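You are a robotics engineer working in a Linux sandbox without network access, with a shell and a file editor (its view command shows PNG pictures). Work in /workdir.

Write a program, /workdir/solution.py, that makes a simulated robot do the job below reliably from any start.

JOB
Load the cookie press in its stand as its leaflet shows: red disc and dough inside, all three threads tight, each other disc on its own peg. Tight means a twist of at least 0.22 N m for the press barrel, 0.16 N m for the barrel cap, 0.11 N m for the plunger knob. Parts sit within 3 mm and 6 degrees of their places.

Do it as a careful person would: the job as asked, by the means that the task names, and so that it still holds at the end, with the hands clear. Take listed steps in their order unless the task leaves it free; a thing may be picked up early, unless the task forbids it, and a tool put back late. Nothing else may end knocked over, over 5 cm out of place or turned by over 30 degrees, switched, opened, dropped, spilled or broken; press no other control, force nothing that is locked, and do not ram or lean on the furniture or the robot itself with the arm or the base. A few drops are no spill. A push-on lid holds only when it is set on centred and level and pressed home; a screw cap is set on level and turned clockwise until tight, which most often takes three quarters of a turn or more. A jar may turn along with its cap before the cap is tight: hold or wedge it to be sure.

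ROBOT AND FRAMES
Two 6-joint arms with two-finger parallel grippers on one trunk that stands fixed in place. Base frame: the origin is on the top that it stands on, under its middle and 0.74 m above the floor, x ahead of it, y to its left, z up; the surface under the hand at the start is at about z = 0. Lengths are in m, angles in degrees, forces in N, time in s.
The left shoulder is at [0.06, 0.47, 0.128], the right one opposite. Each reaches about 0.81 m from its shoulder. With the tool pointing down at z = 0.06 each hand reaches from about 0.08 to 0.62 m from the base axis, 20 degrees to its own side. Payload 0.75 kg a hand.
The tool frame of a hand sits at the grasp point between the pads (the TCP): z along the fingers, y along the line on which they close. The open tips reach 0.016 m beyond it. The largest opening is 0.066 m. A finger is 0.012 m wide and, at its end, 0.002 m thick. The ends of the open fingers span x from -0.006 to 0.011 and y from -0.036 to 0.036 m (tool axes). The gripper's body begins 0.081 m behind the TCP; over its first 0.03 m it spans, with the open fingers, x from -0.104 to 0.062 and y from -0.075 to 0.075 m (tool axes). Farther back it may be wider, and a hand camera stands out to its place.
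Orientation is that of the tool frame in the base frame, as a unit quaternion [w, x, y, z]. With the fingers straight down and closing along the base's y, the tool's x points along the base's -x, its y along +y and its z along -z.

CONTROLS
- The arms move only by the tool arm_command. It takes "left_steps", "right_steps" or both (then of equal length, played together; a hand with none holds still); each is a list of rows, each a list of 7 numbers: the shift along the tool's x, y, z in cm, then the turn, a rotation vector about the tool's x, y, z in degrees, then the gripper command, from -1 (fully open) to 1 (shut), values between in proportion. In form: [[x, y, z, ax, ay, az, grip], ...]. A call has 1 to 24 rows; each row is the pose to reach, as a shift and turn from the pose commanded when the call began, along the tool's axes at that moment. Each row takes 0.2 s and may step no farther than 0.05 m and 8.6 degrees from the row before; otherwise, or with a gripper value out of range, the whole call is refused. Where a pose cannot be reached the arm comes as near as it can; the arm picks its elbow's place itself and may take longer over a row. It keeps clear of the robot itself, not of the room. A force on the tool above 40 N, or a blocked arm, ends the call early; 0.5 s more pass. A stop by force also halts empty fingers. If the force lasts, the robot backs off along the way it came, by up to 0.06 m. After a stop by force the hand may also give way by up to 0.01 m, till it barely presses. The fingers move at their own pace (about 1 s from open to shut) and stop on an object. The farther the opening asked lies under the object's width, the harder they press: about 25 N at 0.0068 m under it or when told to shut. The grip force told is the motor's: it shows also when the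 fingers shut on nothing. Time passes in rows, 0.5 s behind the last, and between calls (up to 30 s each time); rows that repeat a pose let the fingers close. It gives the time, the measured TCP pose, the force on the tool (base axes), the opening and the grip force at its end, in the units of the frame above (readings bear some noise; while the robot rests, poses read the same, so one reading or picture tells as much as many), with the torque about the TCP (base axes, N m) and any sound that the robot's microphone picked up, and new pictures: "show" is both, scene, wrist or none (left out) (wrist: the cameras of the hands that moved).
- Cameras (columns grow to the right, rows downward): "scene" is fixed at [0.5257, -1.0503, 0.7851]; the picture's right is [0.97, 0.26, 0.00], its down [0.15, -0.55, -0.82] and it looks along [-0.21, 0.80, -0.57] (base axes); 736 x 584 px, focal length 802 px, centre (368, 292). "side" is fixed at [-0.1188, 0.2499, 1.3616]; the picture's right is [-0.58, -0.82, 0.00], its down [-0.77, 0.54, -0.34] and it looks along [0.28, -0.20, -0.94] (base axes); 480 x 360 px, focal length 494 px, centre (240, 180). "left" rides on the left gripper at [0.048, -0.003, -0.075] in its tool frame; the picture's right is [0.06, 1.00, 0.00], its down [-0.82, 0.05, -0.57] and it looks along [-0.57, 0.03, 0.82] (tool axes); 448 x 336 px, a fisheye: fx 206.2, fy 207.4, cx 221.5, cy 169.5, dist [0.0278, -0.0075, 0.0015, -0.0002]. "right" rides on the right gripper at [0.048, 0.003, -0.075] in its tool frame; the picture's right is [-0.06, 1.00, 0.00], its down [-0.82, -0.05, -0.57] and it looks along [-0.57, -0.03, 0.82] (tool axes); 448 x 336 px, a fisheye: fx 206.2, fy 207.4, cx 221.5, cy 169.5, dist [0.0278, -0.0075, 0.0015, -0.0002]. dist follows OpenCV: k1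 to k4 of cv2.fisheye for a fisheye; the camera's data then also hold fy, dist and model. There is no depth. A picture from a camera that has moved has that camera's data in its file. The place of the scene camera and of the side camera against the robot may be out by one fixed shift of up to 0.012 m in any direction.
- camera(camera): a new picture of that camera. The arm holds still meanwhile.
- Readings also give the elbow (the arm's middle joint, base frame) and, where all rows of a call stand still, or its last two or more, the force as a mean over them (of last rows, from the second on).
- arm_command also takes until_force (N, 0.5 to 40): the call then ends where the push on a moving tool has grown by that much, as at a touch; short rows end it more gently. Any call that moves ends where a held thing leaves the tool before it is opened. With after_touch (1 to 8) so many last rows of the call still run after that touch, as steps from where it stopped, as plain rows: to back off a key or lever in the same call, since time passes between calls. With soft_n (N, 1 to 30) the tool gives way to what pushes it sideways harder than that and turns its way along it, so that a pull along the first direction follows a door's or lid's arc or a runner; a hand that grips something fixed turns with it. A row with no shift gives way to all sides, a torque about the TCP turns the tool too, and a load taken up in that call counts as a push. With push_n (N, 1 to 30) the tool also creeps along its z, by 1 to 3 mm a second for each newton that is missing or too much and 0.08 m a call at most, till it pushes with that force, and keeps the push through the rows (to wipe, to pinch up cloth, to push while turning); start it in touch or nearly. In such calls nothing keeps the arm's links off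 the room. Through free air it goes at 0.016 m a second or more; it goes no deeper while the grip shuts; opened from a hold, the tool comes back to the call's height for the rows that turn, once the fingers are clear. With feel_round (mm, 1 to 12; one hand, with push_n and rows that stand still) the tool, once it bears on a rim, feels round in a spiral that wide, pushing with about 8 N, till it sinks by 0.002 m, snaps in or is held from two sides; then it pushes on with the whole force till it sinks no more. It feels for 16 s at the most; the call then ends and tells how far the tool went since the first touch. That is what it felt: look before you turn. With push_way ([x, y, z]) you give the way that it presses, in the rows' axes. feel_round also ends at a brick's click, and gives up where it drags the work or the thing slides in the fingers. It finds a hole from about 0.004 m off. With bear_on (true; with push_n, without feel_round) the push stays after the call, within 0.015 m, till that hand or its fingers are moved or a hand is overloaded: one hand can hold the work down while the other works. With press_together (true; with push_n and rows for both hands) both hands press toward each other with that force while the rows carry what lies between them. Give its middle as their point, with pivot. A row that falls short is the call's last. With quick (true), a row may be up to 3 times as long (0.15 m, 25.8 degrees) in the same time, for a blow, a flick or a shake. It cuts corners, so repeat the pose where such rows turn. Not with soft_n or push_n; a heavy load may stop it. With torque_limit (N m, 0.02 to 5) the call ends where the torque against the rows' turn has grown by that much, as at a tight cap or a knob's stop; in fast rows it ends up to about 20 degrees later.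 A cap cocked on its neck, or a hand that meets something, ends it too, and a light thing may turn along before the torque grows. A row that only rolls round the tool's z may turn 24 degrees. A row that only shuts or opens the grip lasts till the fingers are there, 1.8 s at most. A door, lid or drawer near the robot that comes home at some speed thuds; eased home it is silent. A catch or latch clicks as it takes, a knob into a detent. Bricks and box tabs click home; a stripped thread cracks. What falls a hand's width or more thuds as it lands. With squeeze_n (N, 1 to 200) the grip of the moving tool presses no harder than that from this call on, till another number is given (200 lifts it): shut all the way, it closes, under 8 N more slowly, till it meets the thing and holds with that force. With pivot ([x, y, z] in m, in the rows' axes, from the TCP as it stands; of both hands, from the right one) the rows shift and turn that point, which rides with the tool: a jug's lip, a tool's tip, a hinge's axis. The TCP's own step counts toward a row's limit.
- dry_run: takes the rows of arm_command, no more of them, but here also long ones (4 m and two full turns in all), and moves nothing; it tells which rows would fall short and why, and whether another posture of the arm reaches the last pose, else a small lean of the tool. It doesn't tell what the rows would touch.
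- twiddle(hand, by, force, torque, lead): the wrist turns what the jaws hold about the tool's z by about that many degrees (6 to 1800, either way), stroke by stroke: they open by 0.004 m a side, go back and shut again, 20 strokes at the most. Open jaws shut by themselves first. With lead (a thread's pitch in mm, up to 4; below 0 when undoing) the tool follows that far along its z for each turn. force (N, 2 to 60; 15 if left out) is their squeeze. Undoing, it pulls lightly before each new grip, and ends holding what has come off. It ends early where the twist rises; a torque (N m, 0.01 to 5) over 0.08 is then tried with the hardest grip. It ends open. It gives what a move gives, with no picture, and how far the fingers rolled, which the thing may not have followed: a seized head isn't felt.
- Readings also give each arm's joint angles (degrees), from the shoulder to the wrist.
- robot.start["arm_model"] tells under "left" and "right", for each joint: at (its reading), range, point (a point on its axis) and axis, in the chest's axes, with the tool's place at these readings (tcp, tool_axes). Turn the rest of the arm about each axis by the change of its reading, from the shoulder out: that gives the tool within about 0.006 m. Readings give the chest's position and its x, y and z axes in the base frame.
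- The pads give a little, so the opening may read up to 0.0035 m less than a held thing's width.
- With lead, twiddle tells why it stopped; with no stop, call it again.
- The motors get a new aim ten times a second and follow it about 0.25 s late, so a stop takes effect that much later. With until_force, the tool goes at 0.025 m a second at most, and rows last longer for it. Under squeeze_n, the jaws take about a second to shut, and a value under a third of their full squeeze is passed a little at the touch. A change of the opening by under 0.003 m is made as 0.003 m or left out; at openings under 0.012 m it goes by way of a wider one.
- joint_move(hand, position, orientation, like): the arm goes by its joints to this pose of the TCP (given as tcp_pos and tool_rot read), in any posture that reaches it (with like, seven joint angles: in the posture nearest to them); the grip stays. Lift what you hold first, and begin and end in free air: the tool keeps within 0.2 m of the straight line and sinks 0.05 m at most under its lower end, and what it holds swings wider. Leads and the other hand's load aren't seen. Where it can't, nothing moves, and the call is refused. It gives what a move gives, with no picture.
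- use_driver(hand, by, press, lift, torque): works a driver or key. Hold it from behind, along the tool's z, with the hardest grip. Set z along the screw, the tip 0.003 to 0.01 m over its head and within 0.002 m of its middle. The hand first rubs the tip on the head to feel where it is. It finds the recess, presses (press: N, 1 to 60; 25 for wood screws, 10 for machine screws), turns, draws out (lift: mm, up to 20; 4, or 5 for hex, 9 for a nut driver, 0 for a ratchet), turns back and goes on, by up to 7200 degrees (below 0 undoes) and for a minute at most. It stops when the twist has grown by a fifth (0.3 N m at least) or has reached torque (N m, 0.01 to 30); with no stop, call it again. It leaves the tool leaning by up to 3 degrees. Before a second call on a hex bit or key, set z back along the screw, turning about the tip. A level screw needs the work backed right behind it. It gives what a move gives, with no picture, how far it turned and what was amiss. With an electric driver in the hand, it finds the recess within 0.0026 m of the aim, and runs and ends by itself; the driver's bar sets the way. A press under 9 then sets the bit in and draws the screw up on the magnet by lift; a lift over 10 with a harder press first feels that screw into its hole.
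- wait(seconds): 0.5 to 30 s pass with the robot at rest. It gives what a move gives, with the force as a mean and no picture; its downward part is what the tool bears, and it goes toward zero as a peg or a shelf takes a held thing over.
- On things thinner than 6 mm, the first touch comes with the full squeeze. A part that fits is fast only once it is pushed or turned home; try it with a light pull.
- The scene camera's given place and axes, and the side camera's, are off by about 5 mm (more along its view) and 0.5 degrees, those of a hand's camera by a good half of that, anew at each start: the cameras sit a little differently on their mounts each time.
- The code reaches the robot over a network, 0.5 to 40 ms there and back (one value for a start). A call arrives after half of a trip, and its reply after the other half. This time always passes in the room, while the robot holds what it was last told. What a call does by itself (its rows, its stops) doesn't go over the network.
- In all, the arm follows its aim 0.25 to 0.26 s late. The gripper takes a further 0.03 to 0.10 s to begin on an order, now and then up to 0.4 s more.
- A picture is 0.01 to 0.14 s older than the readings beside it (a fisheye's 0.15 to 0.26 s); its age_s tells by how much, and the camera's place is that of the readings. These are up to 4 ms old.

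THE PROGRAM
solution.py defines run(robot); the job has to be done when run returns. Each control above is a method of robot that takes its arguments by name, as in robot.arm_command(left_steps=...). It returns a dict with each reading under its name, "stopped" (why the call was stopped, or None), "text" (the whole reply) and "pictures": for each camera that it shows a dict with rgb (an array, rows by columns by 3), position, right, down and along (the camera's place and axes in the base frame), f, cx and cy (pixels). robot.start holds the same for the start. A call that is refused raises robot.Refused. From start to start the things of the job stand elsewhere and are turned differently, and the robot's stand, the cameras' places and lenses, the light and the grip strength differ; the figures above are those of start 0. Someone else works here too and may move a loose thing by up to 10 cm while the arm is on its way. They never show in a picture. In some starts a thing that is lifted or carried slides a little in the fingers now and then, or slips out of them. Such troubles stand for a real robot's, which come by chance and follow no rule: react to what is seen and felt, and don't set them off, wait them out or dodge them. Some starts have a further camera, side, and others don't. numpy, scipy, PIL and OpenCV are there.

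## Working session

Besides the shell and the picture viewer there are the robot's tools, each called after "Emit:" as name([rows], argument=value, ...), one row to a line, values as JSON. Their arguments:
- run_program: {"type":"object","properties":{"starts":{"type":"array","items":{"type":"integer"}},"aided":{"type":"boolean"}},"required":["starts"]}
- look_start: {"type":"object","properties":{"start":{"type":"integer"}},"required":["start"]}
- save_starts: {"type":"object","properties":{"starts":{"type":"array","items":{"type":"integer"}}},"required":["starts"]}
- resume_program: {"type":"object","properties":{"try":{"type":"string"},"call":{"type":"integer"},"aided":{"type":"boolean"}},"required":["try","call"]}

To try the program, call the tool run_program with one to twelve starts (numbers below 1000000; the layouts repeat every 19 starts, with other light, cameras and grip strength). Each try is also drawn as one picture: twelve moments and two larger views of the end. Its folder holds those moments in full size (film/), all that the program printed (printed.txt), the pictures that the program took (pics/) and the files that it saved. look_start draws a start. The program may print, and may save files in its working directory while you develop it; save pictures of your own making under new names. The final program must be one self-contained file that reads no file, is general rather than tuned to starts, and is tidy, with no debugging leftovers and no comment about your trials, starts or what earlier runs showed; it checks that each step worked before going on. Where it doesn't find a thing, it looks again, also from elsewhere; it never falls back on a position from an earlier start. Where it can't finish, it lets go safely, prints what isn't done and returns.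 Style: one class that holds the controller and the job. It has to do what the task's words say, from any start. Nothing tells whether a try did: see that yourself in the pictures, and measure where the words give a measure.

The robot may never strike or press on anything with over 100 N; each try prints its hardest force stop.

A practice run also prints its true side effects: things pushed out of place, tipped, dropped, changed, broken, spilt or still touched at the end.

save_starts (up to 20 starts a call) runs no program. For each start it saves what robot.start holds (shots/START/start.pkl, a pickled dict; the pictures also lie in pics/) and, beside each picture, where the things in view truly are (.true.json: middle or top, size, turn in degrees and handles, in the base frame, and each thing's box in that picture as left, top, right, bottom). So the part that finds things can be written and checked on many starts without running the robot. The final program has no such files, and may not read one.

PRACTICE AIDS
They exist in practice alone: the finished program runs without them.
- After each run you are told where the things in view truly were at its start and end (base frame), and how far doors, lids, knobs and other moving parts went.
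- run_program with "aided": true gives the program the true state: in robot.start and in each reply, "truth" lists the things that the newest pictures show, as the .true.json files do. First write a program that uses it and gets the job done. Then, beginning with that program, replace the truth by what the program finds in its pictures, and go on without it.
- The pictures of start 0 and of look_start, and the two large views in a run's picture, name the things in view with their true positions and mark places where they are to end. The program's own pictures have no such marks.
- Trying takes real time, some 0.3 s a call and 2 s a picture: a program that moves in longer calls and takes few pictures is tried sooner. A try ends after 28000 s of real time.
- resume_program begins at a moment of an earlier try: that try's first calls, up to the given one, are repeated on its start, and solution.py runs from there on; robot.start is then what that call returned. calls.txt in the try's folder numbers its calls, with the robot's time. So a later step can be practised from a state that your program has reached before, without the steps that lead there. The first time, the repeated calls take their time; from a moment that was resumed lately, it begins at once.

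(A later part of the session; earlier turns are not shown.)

View /workdir/v/a.png

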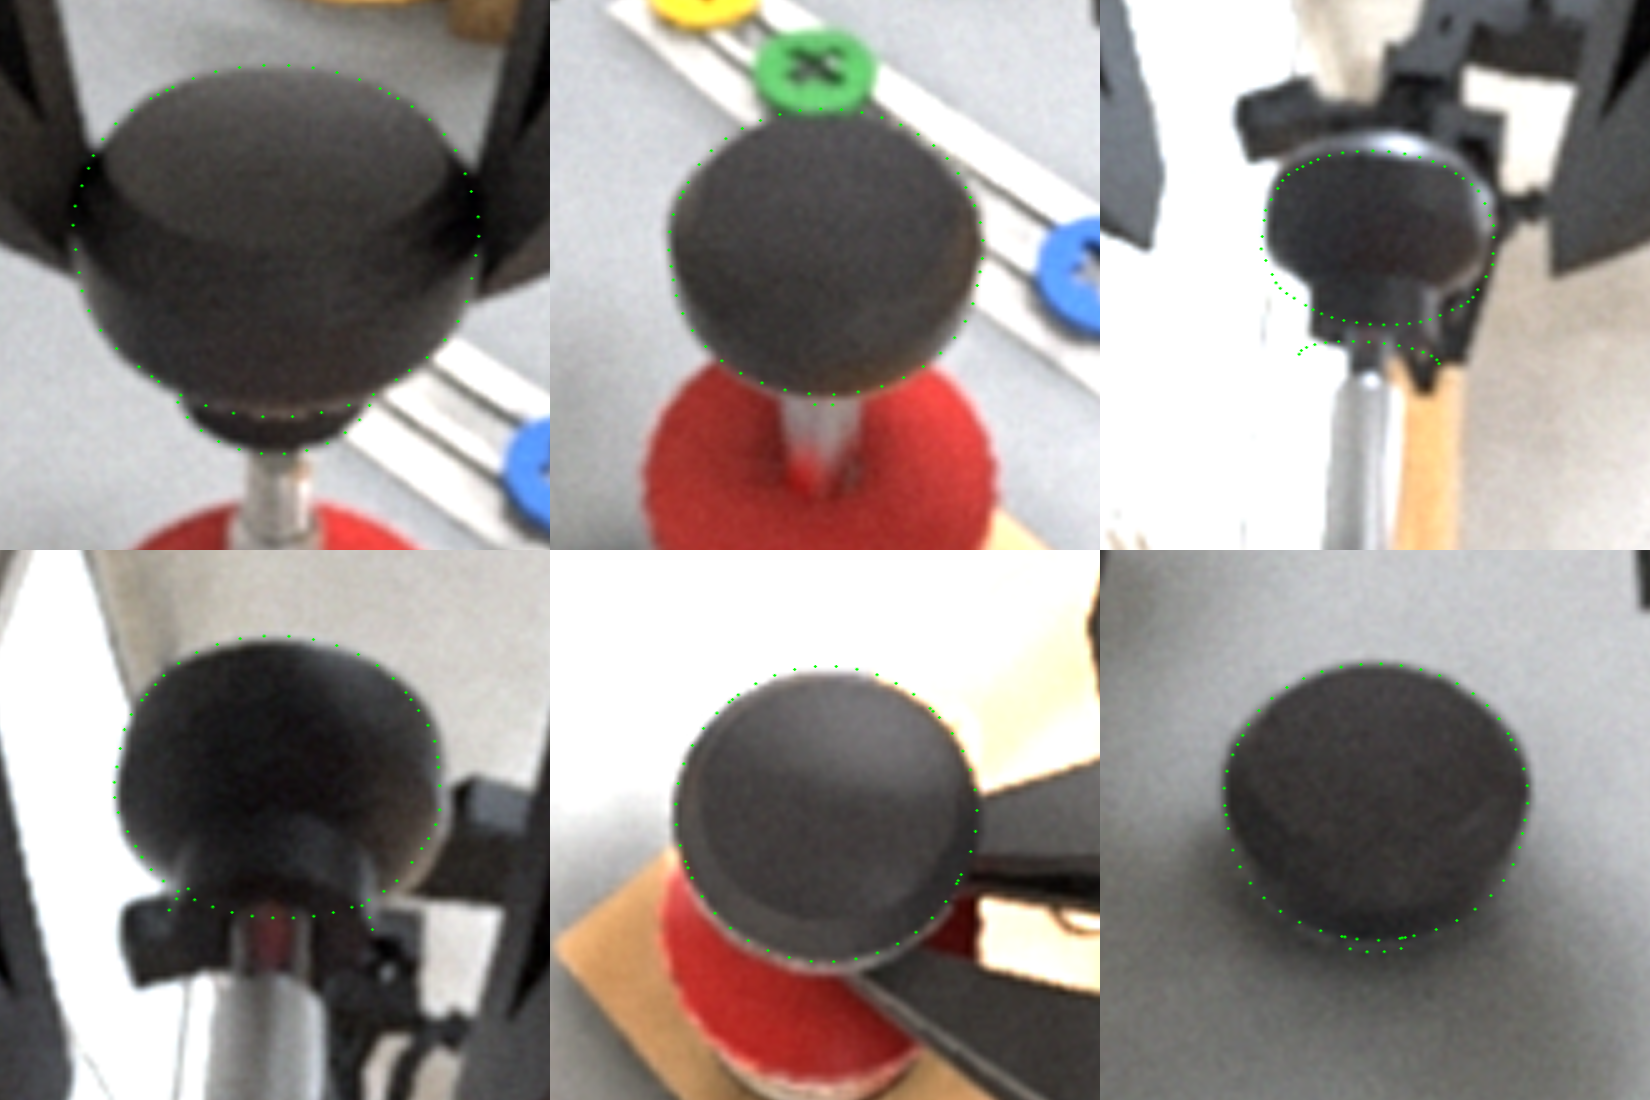

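```bash
cd /workdir && ls && wc -l src/* && cat src/a_head.py src/b_vision.py
```

```text
build.py
core.py
devbase.py
dv.py
e1.py
e2.py
e3.py
e4.py
ef.py
lib0.py
lib1.py
lib2.py
mont.py
pics
runs
shots
solution.py
src
start0
t1.py
t10.py
t11.py
t12.py
t13.py
t14.py
t15.py
t16.py
t17.py
t18.py
t19.py
t2.py
t3.py
t4.py
t5.py
t6.py
t7.py
t8.py
t9.py
v
x1.py
  132 src/a_head.py
  238 src/b_vision.py
   51 src/b_vision2.py
  295 src/c_motion.py
  128 src/d_see.py
   20 src/e_hands.py
  864 total
"""Load the cookie press as its leaflet shows.

The leaflet's order is: nose ring into the stand, red disc into the ring, barrel, dough,
plunger, cap, knob, and last the blue, green and yellow discs onto their pegs.

The arms' readings are some degrees off, so each arm first calibrates itself on the stand,
whose shape is known. Parts are then found and measured with the hand cameras. Lengths are
in metres and angles in radians; poses are 4 x 4 matrices in the base frame.
"""
from types import SimpleNamespace

import cv2
import numpy as np
from scipy.optimize import least_squares
from scipy.spatial.transform import Rotation

DEG = np.pi / 180
UP = np.array([0.0, 0.0, 1.0])

# The arm: its six joints among the seven that are read, and its gripper.
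JOINTS = [0, 1, 3, 4, 5, 6]
OPENING = 0.066
TIP = 0.015
PAD = np.array([0.004, 0, 0.010])
LEAST_BEND = 9 * DEG
# Where friction leaves each joint against its aim, after a move down and after a move up.
FRICTION_LAG = np.array([[0.15, 1.1, 0.3, 0.25, 0.45, 0.35], [-0.15, -0.3, -0.55, -0.25, 0.0, -0.35]]) * DEG
# Spheres (x, y, z, radius) in the tool frame; a finger's y counts from its pad.
FINGER_SPHERES = np.array([[4, 2, 10, 4], [2, 7, -8, 9], [0, 13, -28, 16], [8, 17, -50, 20], [-14, 17, -55, 18]]) / 1e3
BODY_SPHERES = np.array([[-6, y, -98, 28] for y in (-50, -25, 0, 25, 50)] + [
    [49, 0, -78, 15], [-85, 0, -112, 31], [-48, 0, -125, 25], [0, 0, -145, 40], [0, 0, -195, 40]]) / 1e3
FINGER_OUTLINE = np.array([[9, 0, 15], [-1, 0, 15], [-27, 7, -52], [-32, 8, -75], [-32, 90, -80], [20, 90, -80],
                           [25, 32, -57], [27, 26, -44], [19.5, 25, -37.5]]) / 1e3
MAST_SPHERES = np.array([[0, 0, 20, 55], [0, 0, 70, 45]] + [[-0.3 * z, 0, 90 + z, 28] for z in range(20, 420, 30)]) / 1e3

# The stand, with x from its well to its end peg.
STAND_HALF = np.array([0.115, 0.065])
STAND_TOP = 0.026
WELL_X, WELL_RADIUS, WELL_FLOOR = -0.068, 0.032, 0.022
BOSS_RADIUS, BOSS_TOP, PEG_TOP = 0.014, 0.0365, 0.055
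PEGS = {"blue": (0.012, 0.032), "green": (0.012, -0.032), "yellow": (0.076, 0.0)}

# Each part's frame sits in the middle of its foot, with z along its axis.
PARTS = {name: SimpleNamespace(radius=radius, height=height) for name, radius, height in (
    ("ring", 0.031, 0.020), ("barrel", 0.0265, 0.100), ("dough", 0.0215, 0.060), ("plunger", 0.023, 0.090),
    ("cap", 0.031, 0.017), ("knob", 0.020, 0.031), ("red", 0.026, 0.006), ("blue", 0.026, 0.006),
    ("green", 0.026, 0.006), ("yellow", 0.026, 0.006))}

# The leaflet leans away from the robot; its frame sits in the middle of its foot.
LEAFLET_HALF_WIDTH, LEAFLET_DEPTH, LEAFLET_HEIGHT = 0.21, 0.193, 0.265

# The part of the table on which things are looked for: least and greatest x and y.
TABLE = np.array([[-0.04, -0.46], [0.66, 0.52]])
# How far ahead and to either side the arms may go.
ROOM = (0.73, 0.59)


class Trouble(Exception):
    """A step did not go as planned."""


# ---------------------------------------------------------------- geometry

def pose(position=(0, 0, 0), rotation=None):
    result = np.eye(4)
    result[:3, 3] = position
    if rotation is not None:
        result[:3, :3] = rotation
    return result


def turn(vector):
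    """Rotation matrix of a rotation vector."""
    return cv2.Rodrigues(np.asarray(vector, float))[0]


def turn_y(angle):
    c, s = np.cos(angle), np.sin(angle)
    return np.array([[c, 0, s], [0, 1, 0], [-s, 0, c]])


def turn_z(angle):
    c, s = np.cos(angle), np.sin(angle)
    return np.array([[c, -s, 0], [s, c, 0], [0, 0, 1]])


def nudge(x):
    """Pose of a shift x[:3] and a rotation vector x[3:]."""
    return pose(x[:3], turn(x[3:]))


def as_nudge(frame):
    return np.r_[frame[:3, 3], Rotation.from_matrix(frame[:3, :3]).as_rotvec()]


def inverse(frame):
    return pose(-frame[:3, :3].T @ frame[:3, 3], frame[:3, :3].T)


def apply(frame, points):
    return np.asarray(points) @ frame[:3, :3].T + frame[:3, 3]


def shifted(frame, shift):
    return pose(frame[:3, 3] + shift, frame[:3, :3])


def heading(vector):
    return np.arctan2(vector[1], vector[0])


def length(vector):
    return np.linalg.norm(vector, axis=-1)


def wrapped(angle):
    return (angle + np.pi) % (2 * np.pi) - np.pi


def pointing(yaw, pitch=0.0):
    """Tool axes with the fingers down, leaning by `pitch` toward the heading `yaw`."""
    return turn_z(yaw) @ turn_y(np.pi - pitch)


def grasp_frame(height, lean):
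    """A part's frame in the tool frame, when the pads hold it at `height` and lean from its axis."""
    axes = pointing(0, lean)
    return inverse(pose(height * UP - axes @ PAD, axes))


def on_table(x, y, yaw=0.0, z=0.0):
    return pose((x, y, z), turn_z(yaw))


# ---------------------------------------------------------------- cameras

def project(view, points):
    """Pixels of points in a fisheye picture."""
    local = (points - view.pose[:3, 3]) @ view.pose[:3, :3]
    radius = np.hypot(local[..., 0], local[..., 1]) + 1e-12
    angle = np.arctan2(radius, local[..., 2])
    bent = angle * np.polyval(view.lens, np.minimum(angle, 1.6) ** 2)
    return view.centre + view.focal * local[..., :2] * (bent / radius)[..., None]


def sample(image, pixels):
    """Bilinear samples of an image at a two-dimensional array of pixels; zero outside it."""
    pixels = pixels.astype(np.float32)
    return cv2.remap(image, pixels[..., 0], pixels[..., 1], cv2.INTER_LINEAR)


def blurred(image, sigma):
    return cv2.GaussianBlur(image, (0, 0), sigma)


def open_pixels(view, tool, gap):
    """One where the picture shows the room, zero on the fingers and outside the lens's circle."""
    rows, columns = view.rgb.shape[:2]
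    mask = np.zeros((rows, columns), np.uint8)
    cv2.circle(mask, tuple(int(c) for c in view.centre), int(1.1 * view.focal[0]), 1, -1)
    corners = FINGER_OUTLINE + (0, gap / 2, 0)
    outline = np.linspace(corners, np.roll(corners, -1, 0), 8, axis=1).reshape(-1, 3)
    for side in (-1, 1):
        cv2.fillPoly(mask, [project(view, apply(tool, outline * (1, side, 1))).round().astype(np.int32)], 0)
    return cv2.erode(mask, np.ones((2 * view.margin + 1,) * 2, np.uint8)).astype(np.float32)


def balanced(rgb, free):
    """The picture with its greys made neutral."""
    rgb = rgb.astype(np.float32)
    pixels = rgb[::3, ::3][free[::3, ::3] > 0]
    greys = pixels[(np.ptp(pixels, axis=1) < 0.2 * pixels.max(1)) & (pixels.max(1) < 245) & (pixels.min(1) > 50)]
    if len(greys) < 200:
        return rgb
    tint = np.median(greys / greys.mean(1, keepdims=True), axis=0)
    return (rgb / tint).astype(np.float32)


def channel(view, name):
    """An image that is bright where the picture has the named colour."""
    r, g, b = view.rgb[..., 0], view.rgb[..., 1], view.rgb[..., 2]
    return {"light": lambda: (r + g + b) / 3, "dark": lambda: -(r + g + b) / 3, "wood": lambda: r - b,
            "red": lambda: r - 1.5 * g + 0.5 * b, "green": lambda: g - np.maximum(r, b), "blue": lambda: b - g,
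            "yellow": lambda: np.minimum(r, g) - b}[name]()


def hide(view, points):
    """The same view with the outline of some points masked."""
    hull = cv2.convexHull(project(view, points).round().astype(np.int32))
    cover = cv2.dilate(cv2.fillConvexPoly(np.zeros_like(view.free), hull, 1), np.ones((5, 5)))
    return SimpleNamespace(**{**vars(view), "free": view.free * (1 - cover)})


# ---------------------------------------------------------------- fitting shapes to edges
# A shape is a function from the eye's place in its own frame to the curves that show from
# there. A curve runs so that its colour lies on the left, seen from the eye.

def curve(points, tangents, colour, weight=1.0, signed=True):
    return SimpleNamespace(points=points, tangents=tangents, colour=colour, weight=weight, signed=signed)


def line(start, end, colour, weight=1.0, signed=True, spacing=0.005):
    start, end = np.array(start, float), np.array(end, float)
    count = max(2, int(length(end - start) / spacing))
    points = start + (np.arange(count)[:, None] + 0.5) / count * (end - start)
    return curve(points, np.tile(end - start, (count, 1)), colour, weight, signed)


def circle(radius, z, colour, inside=True, weight=1.0, signed=True, centre=(0, 0), shown=None, count=60):
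    """A circle seen from above, with its colour inside or outside; `shown` picks points by place and outward way."""
    angles = np.arange(count) * 2 * np.pi / count
    outward = np.c_[np.cos(angles), np.sin(angles), np.zeros(count)]
    points = radius * outward + (*centre, z)
    keep = shown(points, outward) if shown else slice(None)
    return curve(points[keep], np.cross(UP, outward)[keep] * (1 if inside else -1), colour, weight, signed)


def outline(eye, profile, colour, weight=1.0, signed=True):
    """The outline of a convex solid turned about z; its profile (radius, z in mm) runs from foot to top."""
    profile = np.array([(0, profile[0][1]), *profile, (0, profile[-1][1])]) / 1e3
    normals = np.diff(profile, axis=0)[:, ::-1] * (1, -1)

    def facing(points, outward, k):
        return ((eye - points) * (normals[k, 0] * outward + normals[k, 1] * UP)).sum(1) > 0

    curves = [circle(*profile[k], colour, upper, weight, signed, count=int(12 + 1600 * profile[k, 0]),
                     shown=lambda p, o: (facing(p, o, k) == upper) & (facing(p, o, k - 1) != upper))
              for k in range(1, len(profile) - 1) for upper in (True, False)]
    for low, high, normal in zip(profile[1:-2], profile[2:-1], normals[1:-1]):
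        cosine = (low[0] - normal[1] / normal[0] * (eye[2] - low[1])) / (length(eye[:2]) + 1e-9)
        for side in (1, -1) if abs(cosine) < 1 else ():
            outward = turn_z(heading(eye) + side * np.arccos(cosine))[:, 0]
            ends = [radius * outward + z * UP for radius, z in (low, high)]
            curves.append(line(*ends[::side], colour, weight, signed, 0.004))
    return curves


def stand_shape(eye):
    corners = np.c_[STAND_HALF * [(-1, -1), (1, -1), (1, 1), (-1, 1)], np.full(4, STAND_TOP)]
    curves = []
    for start, end in zip(corners, np.roll(corners, -1, 0)):
        facing = (eye - start) @ np.cross(end - start, UP) / length(end - start) / length(eye)
        if not 0 < facing < 0.15:
            curves.append(line(start, end, "wood"))
        if facing > 0.15:
            curves.append(line(start * (1, 1, 0), end * (1, 1, 0), "wood", 0.2))
    curves.append(circle(WELL_RADIUS, STAND_TOP, "light", inside=False, centre=(WELL_X, 0), count=48))
    return curves + [circle(BOSS_RADIUS, BOSS_TOP, "light", weight=0.5, centre=peg, count=20) for peg in PEGS.values()]


def part_shape(name):
    """The edges by which a part is known."""
    def near(points, outward, eye):
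        return ((eye - points) * outward).sum(1) > 0.15 * length(eye - points)

    def ring(eye):
        return [circle(0.0306, 0.02, "light"), circle(0.0272, 0.02, "light", inside=False)]

    def barrel(eye):
        return [circle(0.0265, z + 0.0017 * way, "dark", way < 0, shown=lambda p, o: near(p, o, eye))
                for z in (0.018, 0.082) for way in (-1, 1)]

    def plunger(eye):
        return [circle(0.0227, 0.008, "light")] + outline(eye, [(5.8, 12), (5.8, 80)], "light", 0.5, False)[-2:]

    def cap(eye):
        return outline(eye, [(30.4, 0), (30.4, 16), (29.6, 17)], "red") + [circle(0.0065, 0.017, "red", inside=False, count=16)]

    return {"ring": ring, "barrel": barrel, "plunger": plunger, "cap": cap,
            "dough": lambda eye: outline(eye, [(19, 0), (21.3, 2), (21.3, 58), (19, 60)], "wood"),
            "knob": lambda eye: outline(eye, [(13, 12), (19.7, 17), (19.7, 25), (13, 31)], "dark"),
            }.get(name, lambda eye: outline(eye, [(25.2, 0), (25.9, 1), (25.9, 5), (25.2, 6)], name))


def find_edges(view, shape, frame, reach):
    """For each point of a shape: the strongest edge within `reach` pixels across its curve."""
    steps = np.arange(-reach - 1, reach + 1.01, 0.5)
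    images, found = {}, []
    for each in shape(apply(inverse(frame), view.pose[:3, 3])):
        if not len(each.points):
            continue
        if each.colour not in images:
            images[each.colour] = blurred(channel(view, each.colour), max(0.5, reach / 10))
        pixels = project(view, apply(frame, each.points))
        along = project(view, apply(frame, each.points + 1e-4 * each.tangents)) - pixels
        along /= length(along)[:, None] + 1e-15
        across = along[:, ::-1] * (-1, 1)
        probes = pixels[:, None] + steps[:, None] * across[:, None]
        profile = sum(sample(images[each.colour], probes + k * along[:, None]) for k in (-1, 0, 1)) / 3
        slope = (profile[:, :-4] - profile[:, 4:]) / 2
        free = sample(view.free, probes)[:, 2:-2] > 0.99
        slope = (slope if each.signed else np.abs(slope)) * free
        peak = np.argmax(slope * np.exp(-0.5 * (steps[2:-2] / reach) ** 2), axis=1)
        inner = np.clip(peak, 1, slope.shape[1] - 2)
        before, top, after = (slope[np.arange(len(peak)), inner + k] for k in (-1, 0, 1))
        offset = steps[inner + 2] + np.clip(0.25 * (before - after) / np.minimum(before - 2 * top + after, -1e-6), -0.4, 0.4)
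        visible = free[:, slope.shape[1] // 2] * each.weight
        strength = np.clip((top - 1.2) / 5, 0, 1) * (peak == inner) * (before > 0) * (after > 0)
        found.append((each.points, pixels + offset[:, None] * across, across, visible, strength))
    return [np.concatenate(column) for column in zip(*found)]


def fit(views, shape, frame, doubt, reaches=(8, 4, 2.5, 2.5), axes=None):
    """Move a shape's pose till its curves lie on the pictures' edges.

    `doubt` is the spread of the first guess: three shifts and three turns about the shape's
    origin, along `axes`. `share` in the result is the part of the visible outline that fits.
    """
    pivot = pose(frame[:3, 3], axes)
    local = inverse(pivot) @ frame
    prior = 1 / np.asarray(doubt, float) ** 2
    x = np.zeros(6)
    for reach in reaches:
        edges = [(view, *find_edges(view, shape, pivot @ nudge(x) @ local, reach)) for view in views]
        visible, strength = (np.concatenate([each[k] for each in edges]) for k in (4, 5))

        def misses(x):
            moved = pivot @ nudge(x) @ local
            return np.concatenate([((project(view, apply(moved, points)) - pixels) * across).sum(1)
                                   for view, points, pixels, across, _, _ in edges])

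        miss = misses(x)
        slopes = np.stack([(misses(x + 1e-5 * e) - miss) / 1e-5 for e in np.eye(6)], axis=1)
        step = np.zeros(6)
        for scale in reach * np.array([0.8, 0.5, 0.3, 0.2, 0.2]):
            weights = visible * strength / (1 + ((miss + slopes @ step) / scale) ** 2) / (0.25 * reach) ** 2
            information = slopes.T @ (slopes * weights[:, None])
            step = -np.linalg.solve(information + np.diag(prior), slopes.T @ (weights * miss) + prior * x)
        x = x + step
    support = (visible * np.minimum(2 * strength, 1) * (np.abs(misses(x)) < 1.0)).sum()
    return SimpleNamespace(pose=pivot @ nudge(x) @ local, information=information, support=support,
                           share=support / max(visible.sum(), 1), visible=visible.sum())


# ---------------------------------------------------------------- searching the table

def table_grid(cell, z, bounds=TABLE):
    x, y = np.meshgrid(*(np.arange(bounds[0][k], bounds[1][k], cell) for k in (0, 1)))
    return np.stack([x, y, np.full(x.shape, z)], axis=-1)


def kernel_grid(cell, radius):
    steps = np.arange(-int(radius / cell), int(radius / cell) + 1) * cell
    return np.meshgrid(steps, steps)


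def matched(image, kernel):
    return cv2.filter2D(image.astype(np.float32), -1, kernel.astype(np.float32), borderType=cv2.BORDER_CONSTANT)


def is_wood(rgb):
    r, g, b = rgb[..., 0], rgb[..., 1], rgb[..., 2]
    return (r - b > 0.3 * r + 4) & (g - b > 0.3 * (r - b)) & (g - b < 0.72 * (r - b))


def stand_guess(view):
    """The pose at which the stand's top covers the most wood in one picture, up to a half turn."""
    cell = 0.005
    grid = table_grid(cell, STAND_TOP)
    pixels = project(view, grid)
    wood = np.where(is_wood(sample(view.rgb, pixels)), 1.0, -1.0) * (sample(view.free, pixels) > 0.99)
    x, y = kernel_grid(cell, 0.16)
    best, guess = -np.inf, None
    for yaw in np.arange(0, 180, 4) * DEG:
        beyond = np.maximum(np.abs(x * np.cos(yaw) + y * np.sin(yaw)) - STAND_HALF[0],
                            np.abs(y * np.cos(yaw) - x * np.sin(yaw)) - STAND_HALF[1])
        score = matched(wood, (beyond < 0) - 0.7 * ((beyond > 0) & (beyond < 0.02)))
        if score.max() > best:
            best, guess = score.max(), on_table(*grid.reshape(-1, 3)[score.argmax(), :2], yaw)
    return guess
```

```bash
cd /workdir && cat src/b_vision2.py src/c_motion.py
```

```text
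def leaflet_shape(eye):
    foot = np.array([[0, LEAFLET_HALF_WIDTH, 0], [0, -LEAFLET_HALF_WIDTH, 0]])
    rise = 0.2 * np.array([LEAFLET_DEPTH, 0, LEAFLET_HEIGHT])
    return [line(foot[0], foot[1], "light", spacing=0.02), line(foot[0] + rise, foot[0], "light", spacing=0.012),
            line(foot[1], foot[1] + rise, "light", spacing=0.012)]


def likely_poses(views, shape, rest, yaws=(0,), bounds=TABLE, cell=0.002, count=4):
    """Where on the table the pictures agree best with a shape that rests in the pose `rest`, best first."""
    curves = shape(apply(inverse(rest), UP))
    marks = [(each.colour, point, np.cross(UP, rest[:3, :3] @ tangent)) for each in curves
             for point, tangent in zip(apply(rest, each.points), each.tangents)]
    marks = [mark for mark in marks if length(mark[2]) > 1e-6]
    marks = marks[::1 + len(marks) // 36]
    border = int(max(length(point[:2]) for _, point, _ in marks) / cell) + 3
    padded = bounds + border * cell * np.array([[-1], [1]])
    grid = table_grid(cell, 0, padded)[border:-border, border:-border]
    rows, columns = grid.shape[:2]
    scores, weights = np.zeros((len(yaws), rows, columns), np.float32), np.full((rows, columns), 0.05, np.float32)

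    def window(image, shift):
        column, row = np.round(shift[:2] / cell).astype(int) + border
        return image[row:row + rows, column:column + columns]

    for view in views:
        planes = {}
        for colour, z in {(colour, round(point[2], 3)) for colour, point, _ in marks}:
            pixels = project(view, table_grid(cell, z, padded))
            image = sample(blurred(channel(view, colour), 0.6), pixels)
            planes[colour, z] = [cv2.Sobel(image, -1, *order, scale=1 / 8) * (sample(view.free, pixels) > 0.99)
                                 for order in ((1, 0), (0, 1))]
        weight = sample(view.free, project(view, grid + rest[2, 3] * UP)) * (0.3 / length(grid - view.pose[:3, 3])) ** 4
        weights += weight
        for score, yaw in zip(scores, yaws):
            total = np.zeros((rows, columns), np.float32)
            for colour, point, inward in marks:
                way = turn_z(yaw) @ inward / length(inward)
                along_x, along_y = (window(image, turn_z(yaw) @ point) for image in planes[colour, round(point[2], 3)])
                across = cv2.addWeighted(along_x, way[0], along_y, way[1], 0)
                along = cv2.addWeighted(along_x, way[1], along_y, -way[0], 0)
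                total += np.clip((across - np.abs(along)) / 4, 0, 1)
            score += weight * cv2.dilate(total, np.ones((3, 3))) / len(marks)
    scores /= weights
    poses = []
    for _ in range(count):
        turned, row, column = np.unravel_index(scores.argmax(), scores.shape)
        poses.append((scores.max(), on_table(*grid[row, column, :2], yaws[turned]) @ rest))
        scores[:, length(grid - grid[row, column]) < 0.02] = 0
    return poses


class CookiePressLoader:
    """Drives both arms through the job."""

    def __init__(self, robot):
        self.robot = robot
        self.arms = [self.describe_arm(name, robot.start) for name in ("left", "right")]
        self.reply = None
        self.note(robot.start)
        self.stand = None
        self.leaflet = None
        self.places = {}
        self.placed = []
        self.survey_views = []

    # ------------------------------------------------------------ kinematics
    # Joint angles here are true ones: the readings plus the offsets that calibration finds.

    @staticmethod
    def describe_arm(name, start):
        model = start["arm_model"][name]
        points = np.array(model["point"])
        upper = points[3] - points[1]
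        side = np.sign(points[1][1])
        sign = np.where([1, 0, 0, 1, 0, 1], np.sign(model["axis"][0][2]), 1)
        return SimpleNamespace(
            name=name, side=side, sign=sign, shoulder=points[1] + np.round(start["chest position"], 3),
            upper=length(upper), crank=np.arccos(upper[2] / length(upper)) - model["at"][1] * DEG,
            fore=length(points[5] - points[3]), hand=length(model["tcp"] - points[5]),
            limits=np.sort(np.array(model["range"])[JOINTS] * DEG * sign[:, None], axis=1),
            offsets=np.zeros(6), mount=np.zeros(6), calibrated=False, lag=FRICTION_LAG.copy(),
            read=None, aim=None, gap=OPENING, grip=-1.0, held=None, grasp=None)

    @staticmethod
    def chain(arm, q):
        """The elbow, the wrist and the tool's pose."""
        swing = turn_z(q[0])
        elbow = arm.shoulder + arm.upper * (swing @ turn_y(q[1] + arm.crank))[:, 2]
        fore = swing @ turn_y(q[1] + q[2])
        wrist = elbow + arm.fore * fore[:, 2]
        axes = fore @ turn_z(q[3]) @ turn_y(q[4]) @ turn_z(q[5])
        return elbow, wrist, pose(wrist + arm.hand * axes[:, 2], axes)

    def forward(self, arm, q):
        return self.chain(arm, q)[2]

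    @staticmethod
    def reach(arm, bend=LEAST_BEND):
        return np.sqrt(arm.upper ** 2 + arm.fore ** 2 + 2 * arm.upper * arm.fore * np.cos(bend))

    @staticmethod
    def wrist_joints(arm, wrist):
        """The first three joint angles that put the wrist at a point within reach."""
        way = wrist - arm.shoulder
        bend = np.arccos(np.clip((way @ way - arm.upper ** 2 - arm.fore ** 2) / (2 * arm.upper * arm.fore), -1, 1))
        lean = np.arctan2(length(way[:2]), way[2]) - np.arctan2(arm.fore * np.sin(bend), arm.upper + arm.fore * np.cos(bend))
        return np.array([heading(way), lean - arm.crank, bend + arm.crank])

    def solve(self, arm, tool, near=None, bend=LEAST_BEND):
        """Joint angles for a tool pose, in the posture nearest to `near`; None if there are none."""
        wrist = tool[:3, 3] - arm.hand * tool[:3, 2]
        if length(wrist - arm.shoulder) > self.reach(arm, bend) + 1e-9:
            return None
        first = self.wrist_joints(arm, wrist)
        rest = (turn_z(first[0]) @ turn_y(first[1] + first[2])).T @ tool[:3, :3]
        roll, pitch, spin = heading(rest[:, 2]), np.arccos(np.clip(rest[2, 2], -1, 1)), np.arctan2(rest[2, 1], -rest[2, 0])
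        postures = [np.r_[first, roll, pitch, spin], np.r_[first, wrapped(roll + np.pi), -pitch, wrapped(spin + np.pi)]]
        near = np.zeros(6) if near is None else near
        q = min(postures, key=lambda each: abs(each[3] - near[3]))
        return q if (np.abs(q - arm.offsets - arm.limits.mean(1)) < np.ptp(arm.limits, axis=1) / 2 - 2 * DEG).all() else None

    def joints(self, arm):
        return arm.read + arm.offsets

    def tool(self, arm):
        return self.forward(arm, self.joints(arm))

    def other(self, arm):
        return self.arms[arm is self.arms[0]]

    # ------------------------------------------------------------ talking to the robot

    def note(self, reply):
        """Take in a reply's readings; the tool's position sharpens the rounded joint angles."""
        self.reply = reply
        for arm in self.arms:
            q = np.array(reply[arm.name + "_joint angles"])[JOINTS] * DEG * arm.sign
            at = self.forward(arm, q)[:3, 3]
            slopes = np.stack([(self.forward(arm, q + 1e-5 * e)[:3, 3] - at) / 1e-5 for e in np.eye(6)], axis=1)
            arm.read = q + slopes.T @ np.linalg.solve(slopes @ slopes.T + 0.02 * np.eye(3), reply[arm.name + "_tcp_pos"] - at)
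            arm.gap = reply[arm.name + "_finger_gap"]
            if arm.aim is None:
                arm.aim = arm.read - arm.lag.mean(0)
        return reply

    def send(self, arm, aims, **options):
        """Play joint aims, in the readings' terms, as rows. Returns why they ended early, or None."""
        fine = [arm.aim]
        for q in aims:
            step = as_nudge(inverse(self.forward(arm, fine[-1])) @ self.forward(arm, q))
            fine.extend(np.linspace(fine[-1], q, 2 + int(max(length(step[:3]) / 0.04, length(step[3:]) / (7.5 * DEG))))[1:])
        for first in range(1, len(fine), 24):
            batch = fine[first:first + 24]
            origin = inverse(self.forward(arm, arm.aim))
            steps = [as_nudge(origin @ self.forward(arm, q)) for q in batch]
            rows = [[*(100 * step[:3]).tolist(), *(step[3:] / DEG).tolist(), arm.grip] for step in steps]
            reply = self.robot.arm_command(**{arm.name + "_steps": rows}, **options)
            ended = reply["stopped"] or ("out of reach" if "out of reach" in reply["text"] else None)
            arm.aim = None if ended else batch[-1]
            self.note(reply)
            if ended:
                return ended
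        return None

    def follow(self, arm, path, free=True, **options):
        """Move through true joint angles, aiming each joint ahead by its friction.

        In free air the friction is learnt from where the joints come to rest.
        """
        aims, aim, at, rising = [], arm.aim, arm.read, np.full(6, -1)
        for q in path:
            q = q - arm.offsets
            moves = np.abs(q - at) > np.array([0.025, 0.025, 0.04, 0.08, 0.06, 0.25]) * DEG
            rising = np.where(moves, q > at, rising)
            aim = np.where(moves, q - arm.lag[rising, np.arange(6)], aim)
            at = np.where(moves, q, at)
            aims.append(aim)
        ended = self.send(arm, aims + aims[-1:], **options)
        if free and ended:
            raise Trouble(f"the {arm.name} arm was stopped: {ended}")
        if free:
            for joint in np.flatnonzero(rising >= 0):
                usual, lag = FRICTION_LAG[rising[joint], joint], arm.lag[rising[joint], joint]
                lag += 0.8 * (arm.read[joint] - aim[joint] - lag)
                arm.lag[rising[joint], joint] = np.clip(lag, usual - 1.5 * DEG, usual + 1.5 * DEG)
        return ended

    def straight(self, arm, q, goal, step=0.02):
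        """Joint angles along a straight line of the tool from `q` to a pose; None if out of reach."""
        start = self.forward(arm, q)
        way = as_nudge(inverse(start) @ goal)
        count = int(np.ceil(max(length(way[:3]) / step, length(way[3:]) / (5 * DEG), 1)))
        path = [q]
        for k in range(1, count + 1):
            path.append(self.solve(arm, start @ nudge(way * k / count), path[-1], bend=0.5 * LEAST_BEND))
            if path[-1] is None or np.abs(path[-1] - path[-2]).max() > 25 * DEG:
                return None
        return path[1:]

    def glide(self, arm, goal, step=0.02, free=True, **options):
        path = self.straight(arm, self.joints(arm), goal, step)
        if path is None:
            raise Trouble(f"the {arm.name} arm cannot reach {goal[:3, 3].round(3)}")
        return self.follow(arm, path, free, **options)

    def miss(self, arm, goal, point=(0, 0, 0)):
        """Where a point that rides with the tool is, against where it would be at the goal."""
        return apply(self.tool(arm), point) - apply(goal, point)

    def settle(self, arm, goal, within=0.0004, step=0.02, point=(0, 0, 0)):
        """Glide to a pose and correct till a point of the tool rests there; height counts half."""
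        for _ in range(7):
            self.glide(arm, goal, step)
            tilt = length(self.tool(arm)[:3, 2] - goal[:3, 2])
            if length(self.miss(arm, goal, point) * (1, 1, 0.5)) < within and tilt < 0.4 * DEG + 10 * within:
                break

    def swing(self, arm, q, splits=3):
        """Go to joint angles by the joints; this also tells exactly where the arm is aimed."""
        aim = q - arm.offsets - FRICTION_LAG.mean(0)
        tool = self.forward(arm, aim)
        try:
            reply = self.robot.joint_move(
                hand=arm.name, position=tool[:3, 3].tolist(),
                orientation=np.roll(Rotation.from_matrix(tool[:3, :3]).as_quat(), 1).tolist(),
                like=np.insert(aim * arm.sign / DEG, 2, 0).tolist())
        except self.robot.Refused as refusal:
            if not splits:
                raise Trouble(f"the {arm.name} arm found no way: {refusal}") from refusal
            for stop in ((self.joints(arm) + q) / 2, q):
                self.swing(arm, stop, splits - 1)
            return
        arm.aim, arm.lag = None if reply["stopped"] else aim, (arm.lag + FRICTION_LAG) / 2
        self.note(reply)
        if reply["stopped"] or np.abs(self.joints(arm) - q).max() > 20 * DEG:
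            arm.aim = arm.read - arm.lag.mean(0)
            raise Trouble(f"the {arm.name} arm did not arrive: {reply['stopped']}")

    def set_fingers(self, arm, gap, squeeze=200):
        arm.grip = float(np.clip(1 - 2 * gap / OPENING, -1, 1))
        return self.send(arm, [arm.aim] * 4, squeeze_n=squeeze)

    # ------------------------------------------------------------ keeping clear

    def spheres(self, arm, q, gap=None):
        """Spheres that cover the arm, the hand and what it holds."""
        elbow, wrist, tool = self.chain(arm, q)
        finger = FINGER_SPHERES + (0, (arm.gap if gap is None else gap) / 2, 0, 0)
        local = [BODY_SPHERES, np.stack([finger, finger * (1, -1, 1, 1)], axis=1).reshape(-1, 4)]
        if arm.held:
            part = PARTS[arm.held]
            heights = np.linspace(0.008, part.height - 0.008, 1 + int(part.height / 0.025))
            rim = circle(part.radius - 0.008, 0, None, count=8).points
            points = apply(arm.grasp, (rim + heights[:, None, None] * UP).reshape(-1, 3))
            local.append(np.c_[points, np.full(len(points), 0.009)])
        local = np.vstack(local)
        corner = arm.shoulder + arm.upper * (turn_z(q[0]) @ turn_y(q[1]))[:, 2]
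        return np.vstack([np.r_[corner, 0.02], np.c_[np.linspace(elbow, wrist, 8)[:-1], np.full(7, 0.04)],
                          np.c_[apply(tool, local[:, :3]), local[:, 3]]])

    def clearance(self, arm, path, ignore=(), gap=None, landing=False):
        """For each posture of a path, the least distance of the arm from the room and the robot.

        When `landing`, the fingertips and what they hold may come down to the table or the stand.
        """
        own = np.array([self.spheres(arm, q, gap) for q in path])
        excused = 0.02 * landing * (own[..., 3] < 0.01)
        points, other = own[..., :3], self.other(arm)

        def from_box(frame, half, top):
            local = apply(inverse(frame), points)
            return length(np.maximum(np.abs(local) - (*half, top), 0))

        def from_post(centre, radius, top):
            return np.hypot(np.maximum(length(points[..., :2] - centre[:2]) - radius, 0), np.maximum(points[..., 2] - top, 0))

        rooms = [points[..., 2] + excused, ROOM[0] - points[..., 0], ROOM[1] - np.abs(points[..., 1])]
        for each in self.arms:
            rooms += [from_post(each.shoulder, 0.105, 0.015), from_post(each.shoulder, 0.07, 0.15)]
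        balls = MAST_SPHERES if "arm" in ignore else np.vstack([MAST_SPHERES, self.spheres(other, self.joints(other))])
        rooms.append((length(points[:, :, None] - balls[:, :3]) - balls[:, 3]).min(-1))
        ahead, aside, up = np.moveaxis(apply(inverse(on_table(0.42, 0) if self.leaflet is None else self.leaflet), points), -1, 0)
        before = (up * LEAFLET_DEPTH - ahead * LEAFLET_HEIGHT) / np.hypot(LEAFLET_DEPTH, LEAFLET_HEIGHT)
        beside = 0 if self.leaflet is None else np.maximum(np.abs(aside) - LEAFLET_HALF_WIDTH, 0)
        rooms.append(np.hypot(np.maximum(np.maximum(before, up - LEAFLET_HEIGHT), 0), beside))
        rooms.append(np.maximum(points[..., 1] - TABLE[0, 1] + 0.04, points[..., 2] - 0.16))
        if not self.places:
            rooms.append(points[..., 2] - 0.09)
        if self.stand is not None and "stand" not in ignore:
            rooms.append(from_box(self.stand, STAND_HALF, STAND_TOP) + excused)
            rooms += [from_post(apply(self.stand, (*peg, 0)), BOSS_RADIUS, PEG_TOP)
                      for name, peg in PEGS.items() if name not in ignore]
        for name, frame in self.places.items():
            if name not in ignore and name != arm.held:
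                part = PARTS[name]
                local = apply(inverse(frame), points)
                beyond = np.abs(local[..., 2] - part.height / 2) - part.height / 2
                rooms.append(np.hypot(np.maximum(length(local[..., :2]) - part.radius, 0), np.maximum(beyond, 0)))
        return (np.min(rooms, axis=0) - own[..., 3]).min(1)

    def raised(self, arm, q, rise, tuck=0.0):
        """A posture with the wrist higher by `rise`, and drawn in by `tuck` or as far as that needs."""
        way = self.chain(arm, q)[1] - arm.shoulder + rise * UP
        out = min(length(way[:2]) - tuck, np.sqrt(max(self.reach(arm) ** 2 - way[2] ** 2, 0)))
        first = self.wrist_joints(arm, arm.shoulder + turn_z(q[0]) @ (max(out, 0.15), 0, way[2]))
        pitch = q[4] + (q[1] + q[2] - first[1] - first[2]) * np.cos(q[3])
        return np.r_[first, q[3], np.clip(pitch, *(arm.limits[4] + (6 * DEG, -6 * DEG))), q[5]]

    def travel(self, arm, goal, margin=0.025):
        """Go to a posture: up, across and down, as low as keeps clear of everything."""
        start = self.joints(arm)
        heights = [self.forward(arm, q)[2, 3] for q in (start, goal)]
        ends = np.minimum(self.clearance(arm, [start, goal]) - 0.004, margin)
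        best, route = -np.inf, None
        for tuck, level in [(t, z) for t in (0, 0.08) for z in (0.0, 0.09, 0.13, 0.17, 0.21, 0.25, 0.3, 0.35)]:
            up, down = ([self.raised(arm, q, max(level - z, 0) * share, tuck * share ** 2)
                         for share in np.linspace(0, 1, 2 + int((max(level - z, 0) + 2 * tuck) / 0.025))]
                        for q, z in zip((start, goal), heights))
            across = np.linspace(up[-1], down[-1], 3 + int(length(up[-1] - down[-1]) / (4 * DEG)))
            travelled = np.array([self.forward(arm, q)[:3, 3] for q in across])
            wanted = np.minimum(np.minimum(ends[0] + 0.3 * length(travelled - self.forward(arm, start)[:3, 3]),
                                           ends[1] + 0.3 * length(travelled - self.forward(arm, goal)[:3, 3])), margin)
            spare = min((self.clearance(arm, across) - wanted).min(), self.clearance(arm, up).min() - ends[0],
                        self.clearance(arm, down).min() - ends[1])
            if spare > best:
                best, route = spare, (up, down)
            if spare >= 0:
                break
        if best < -0.6 * margin:
            raise Trouble(f"the {arm.name} arm has no clear way")
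        up, down = route
        if np.abs(up[-1] - start).max() > DEG:
            self.follow(arm, up[1:])
        parts = 1 + int(abs(down[-1][0] - up[-1][0]) / (60 * DEG))
        for q in np.linspace(up[-1], down[-1], parts + 1)[1:]:
            self.swing(arm, q)
        if np.abs(down[-1] - goal).max() > DEG:
            self.follow(arm, down[-2::-1])

    def park(self, arm):
        """Draw an arm back to its own side of the table."""
        q = self.solve(arm, pose(arm.shoulder + (0.22, -0.06 * arm.side, 0.14), pointing(-15 * DEG * arm.side)))
        if np.abs(q - self.joints(arm)).max() > 5 * DEG:
            self.travel(arm, q)
```

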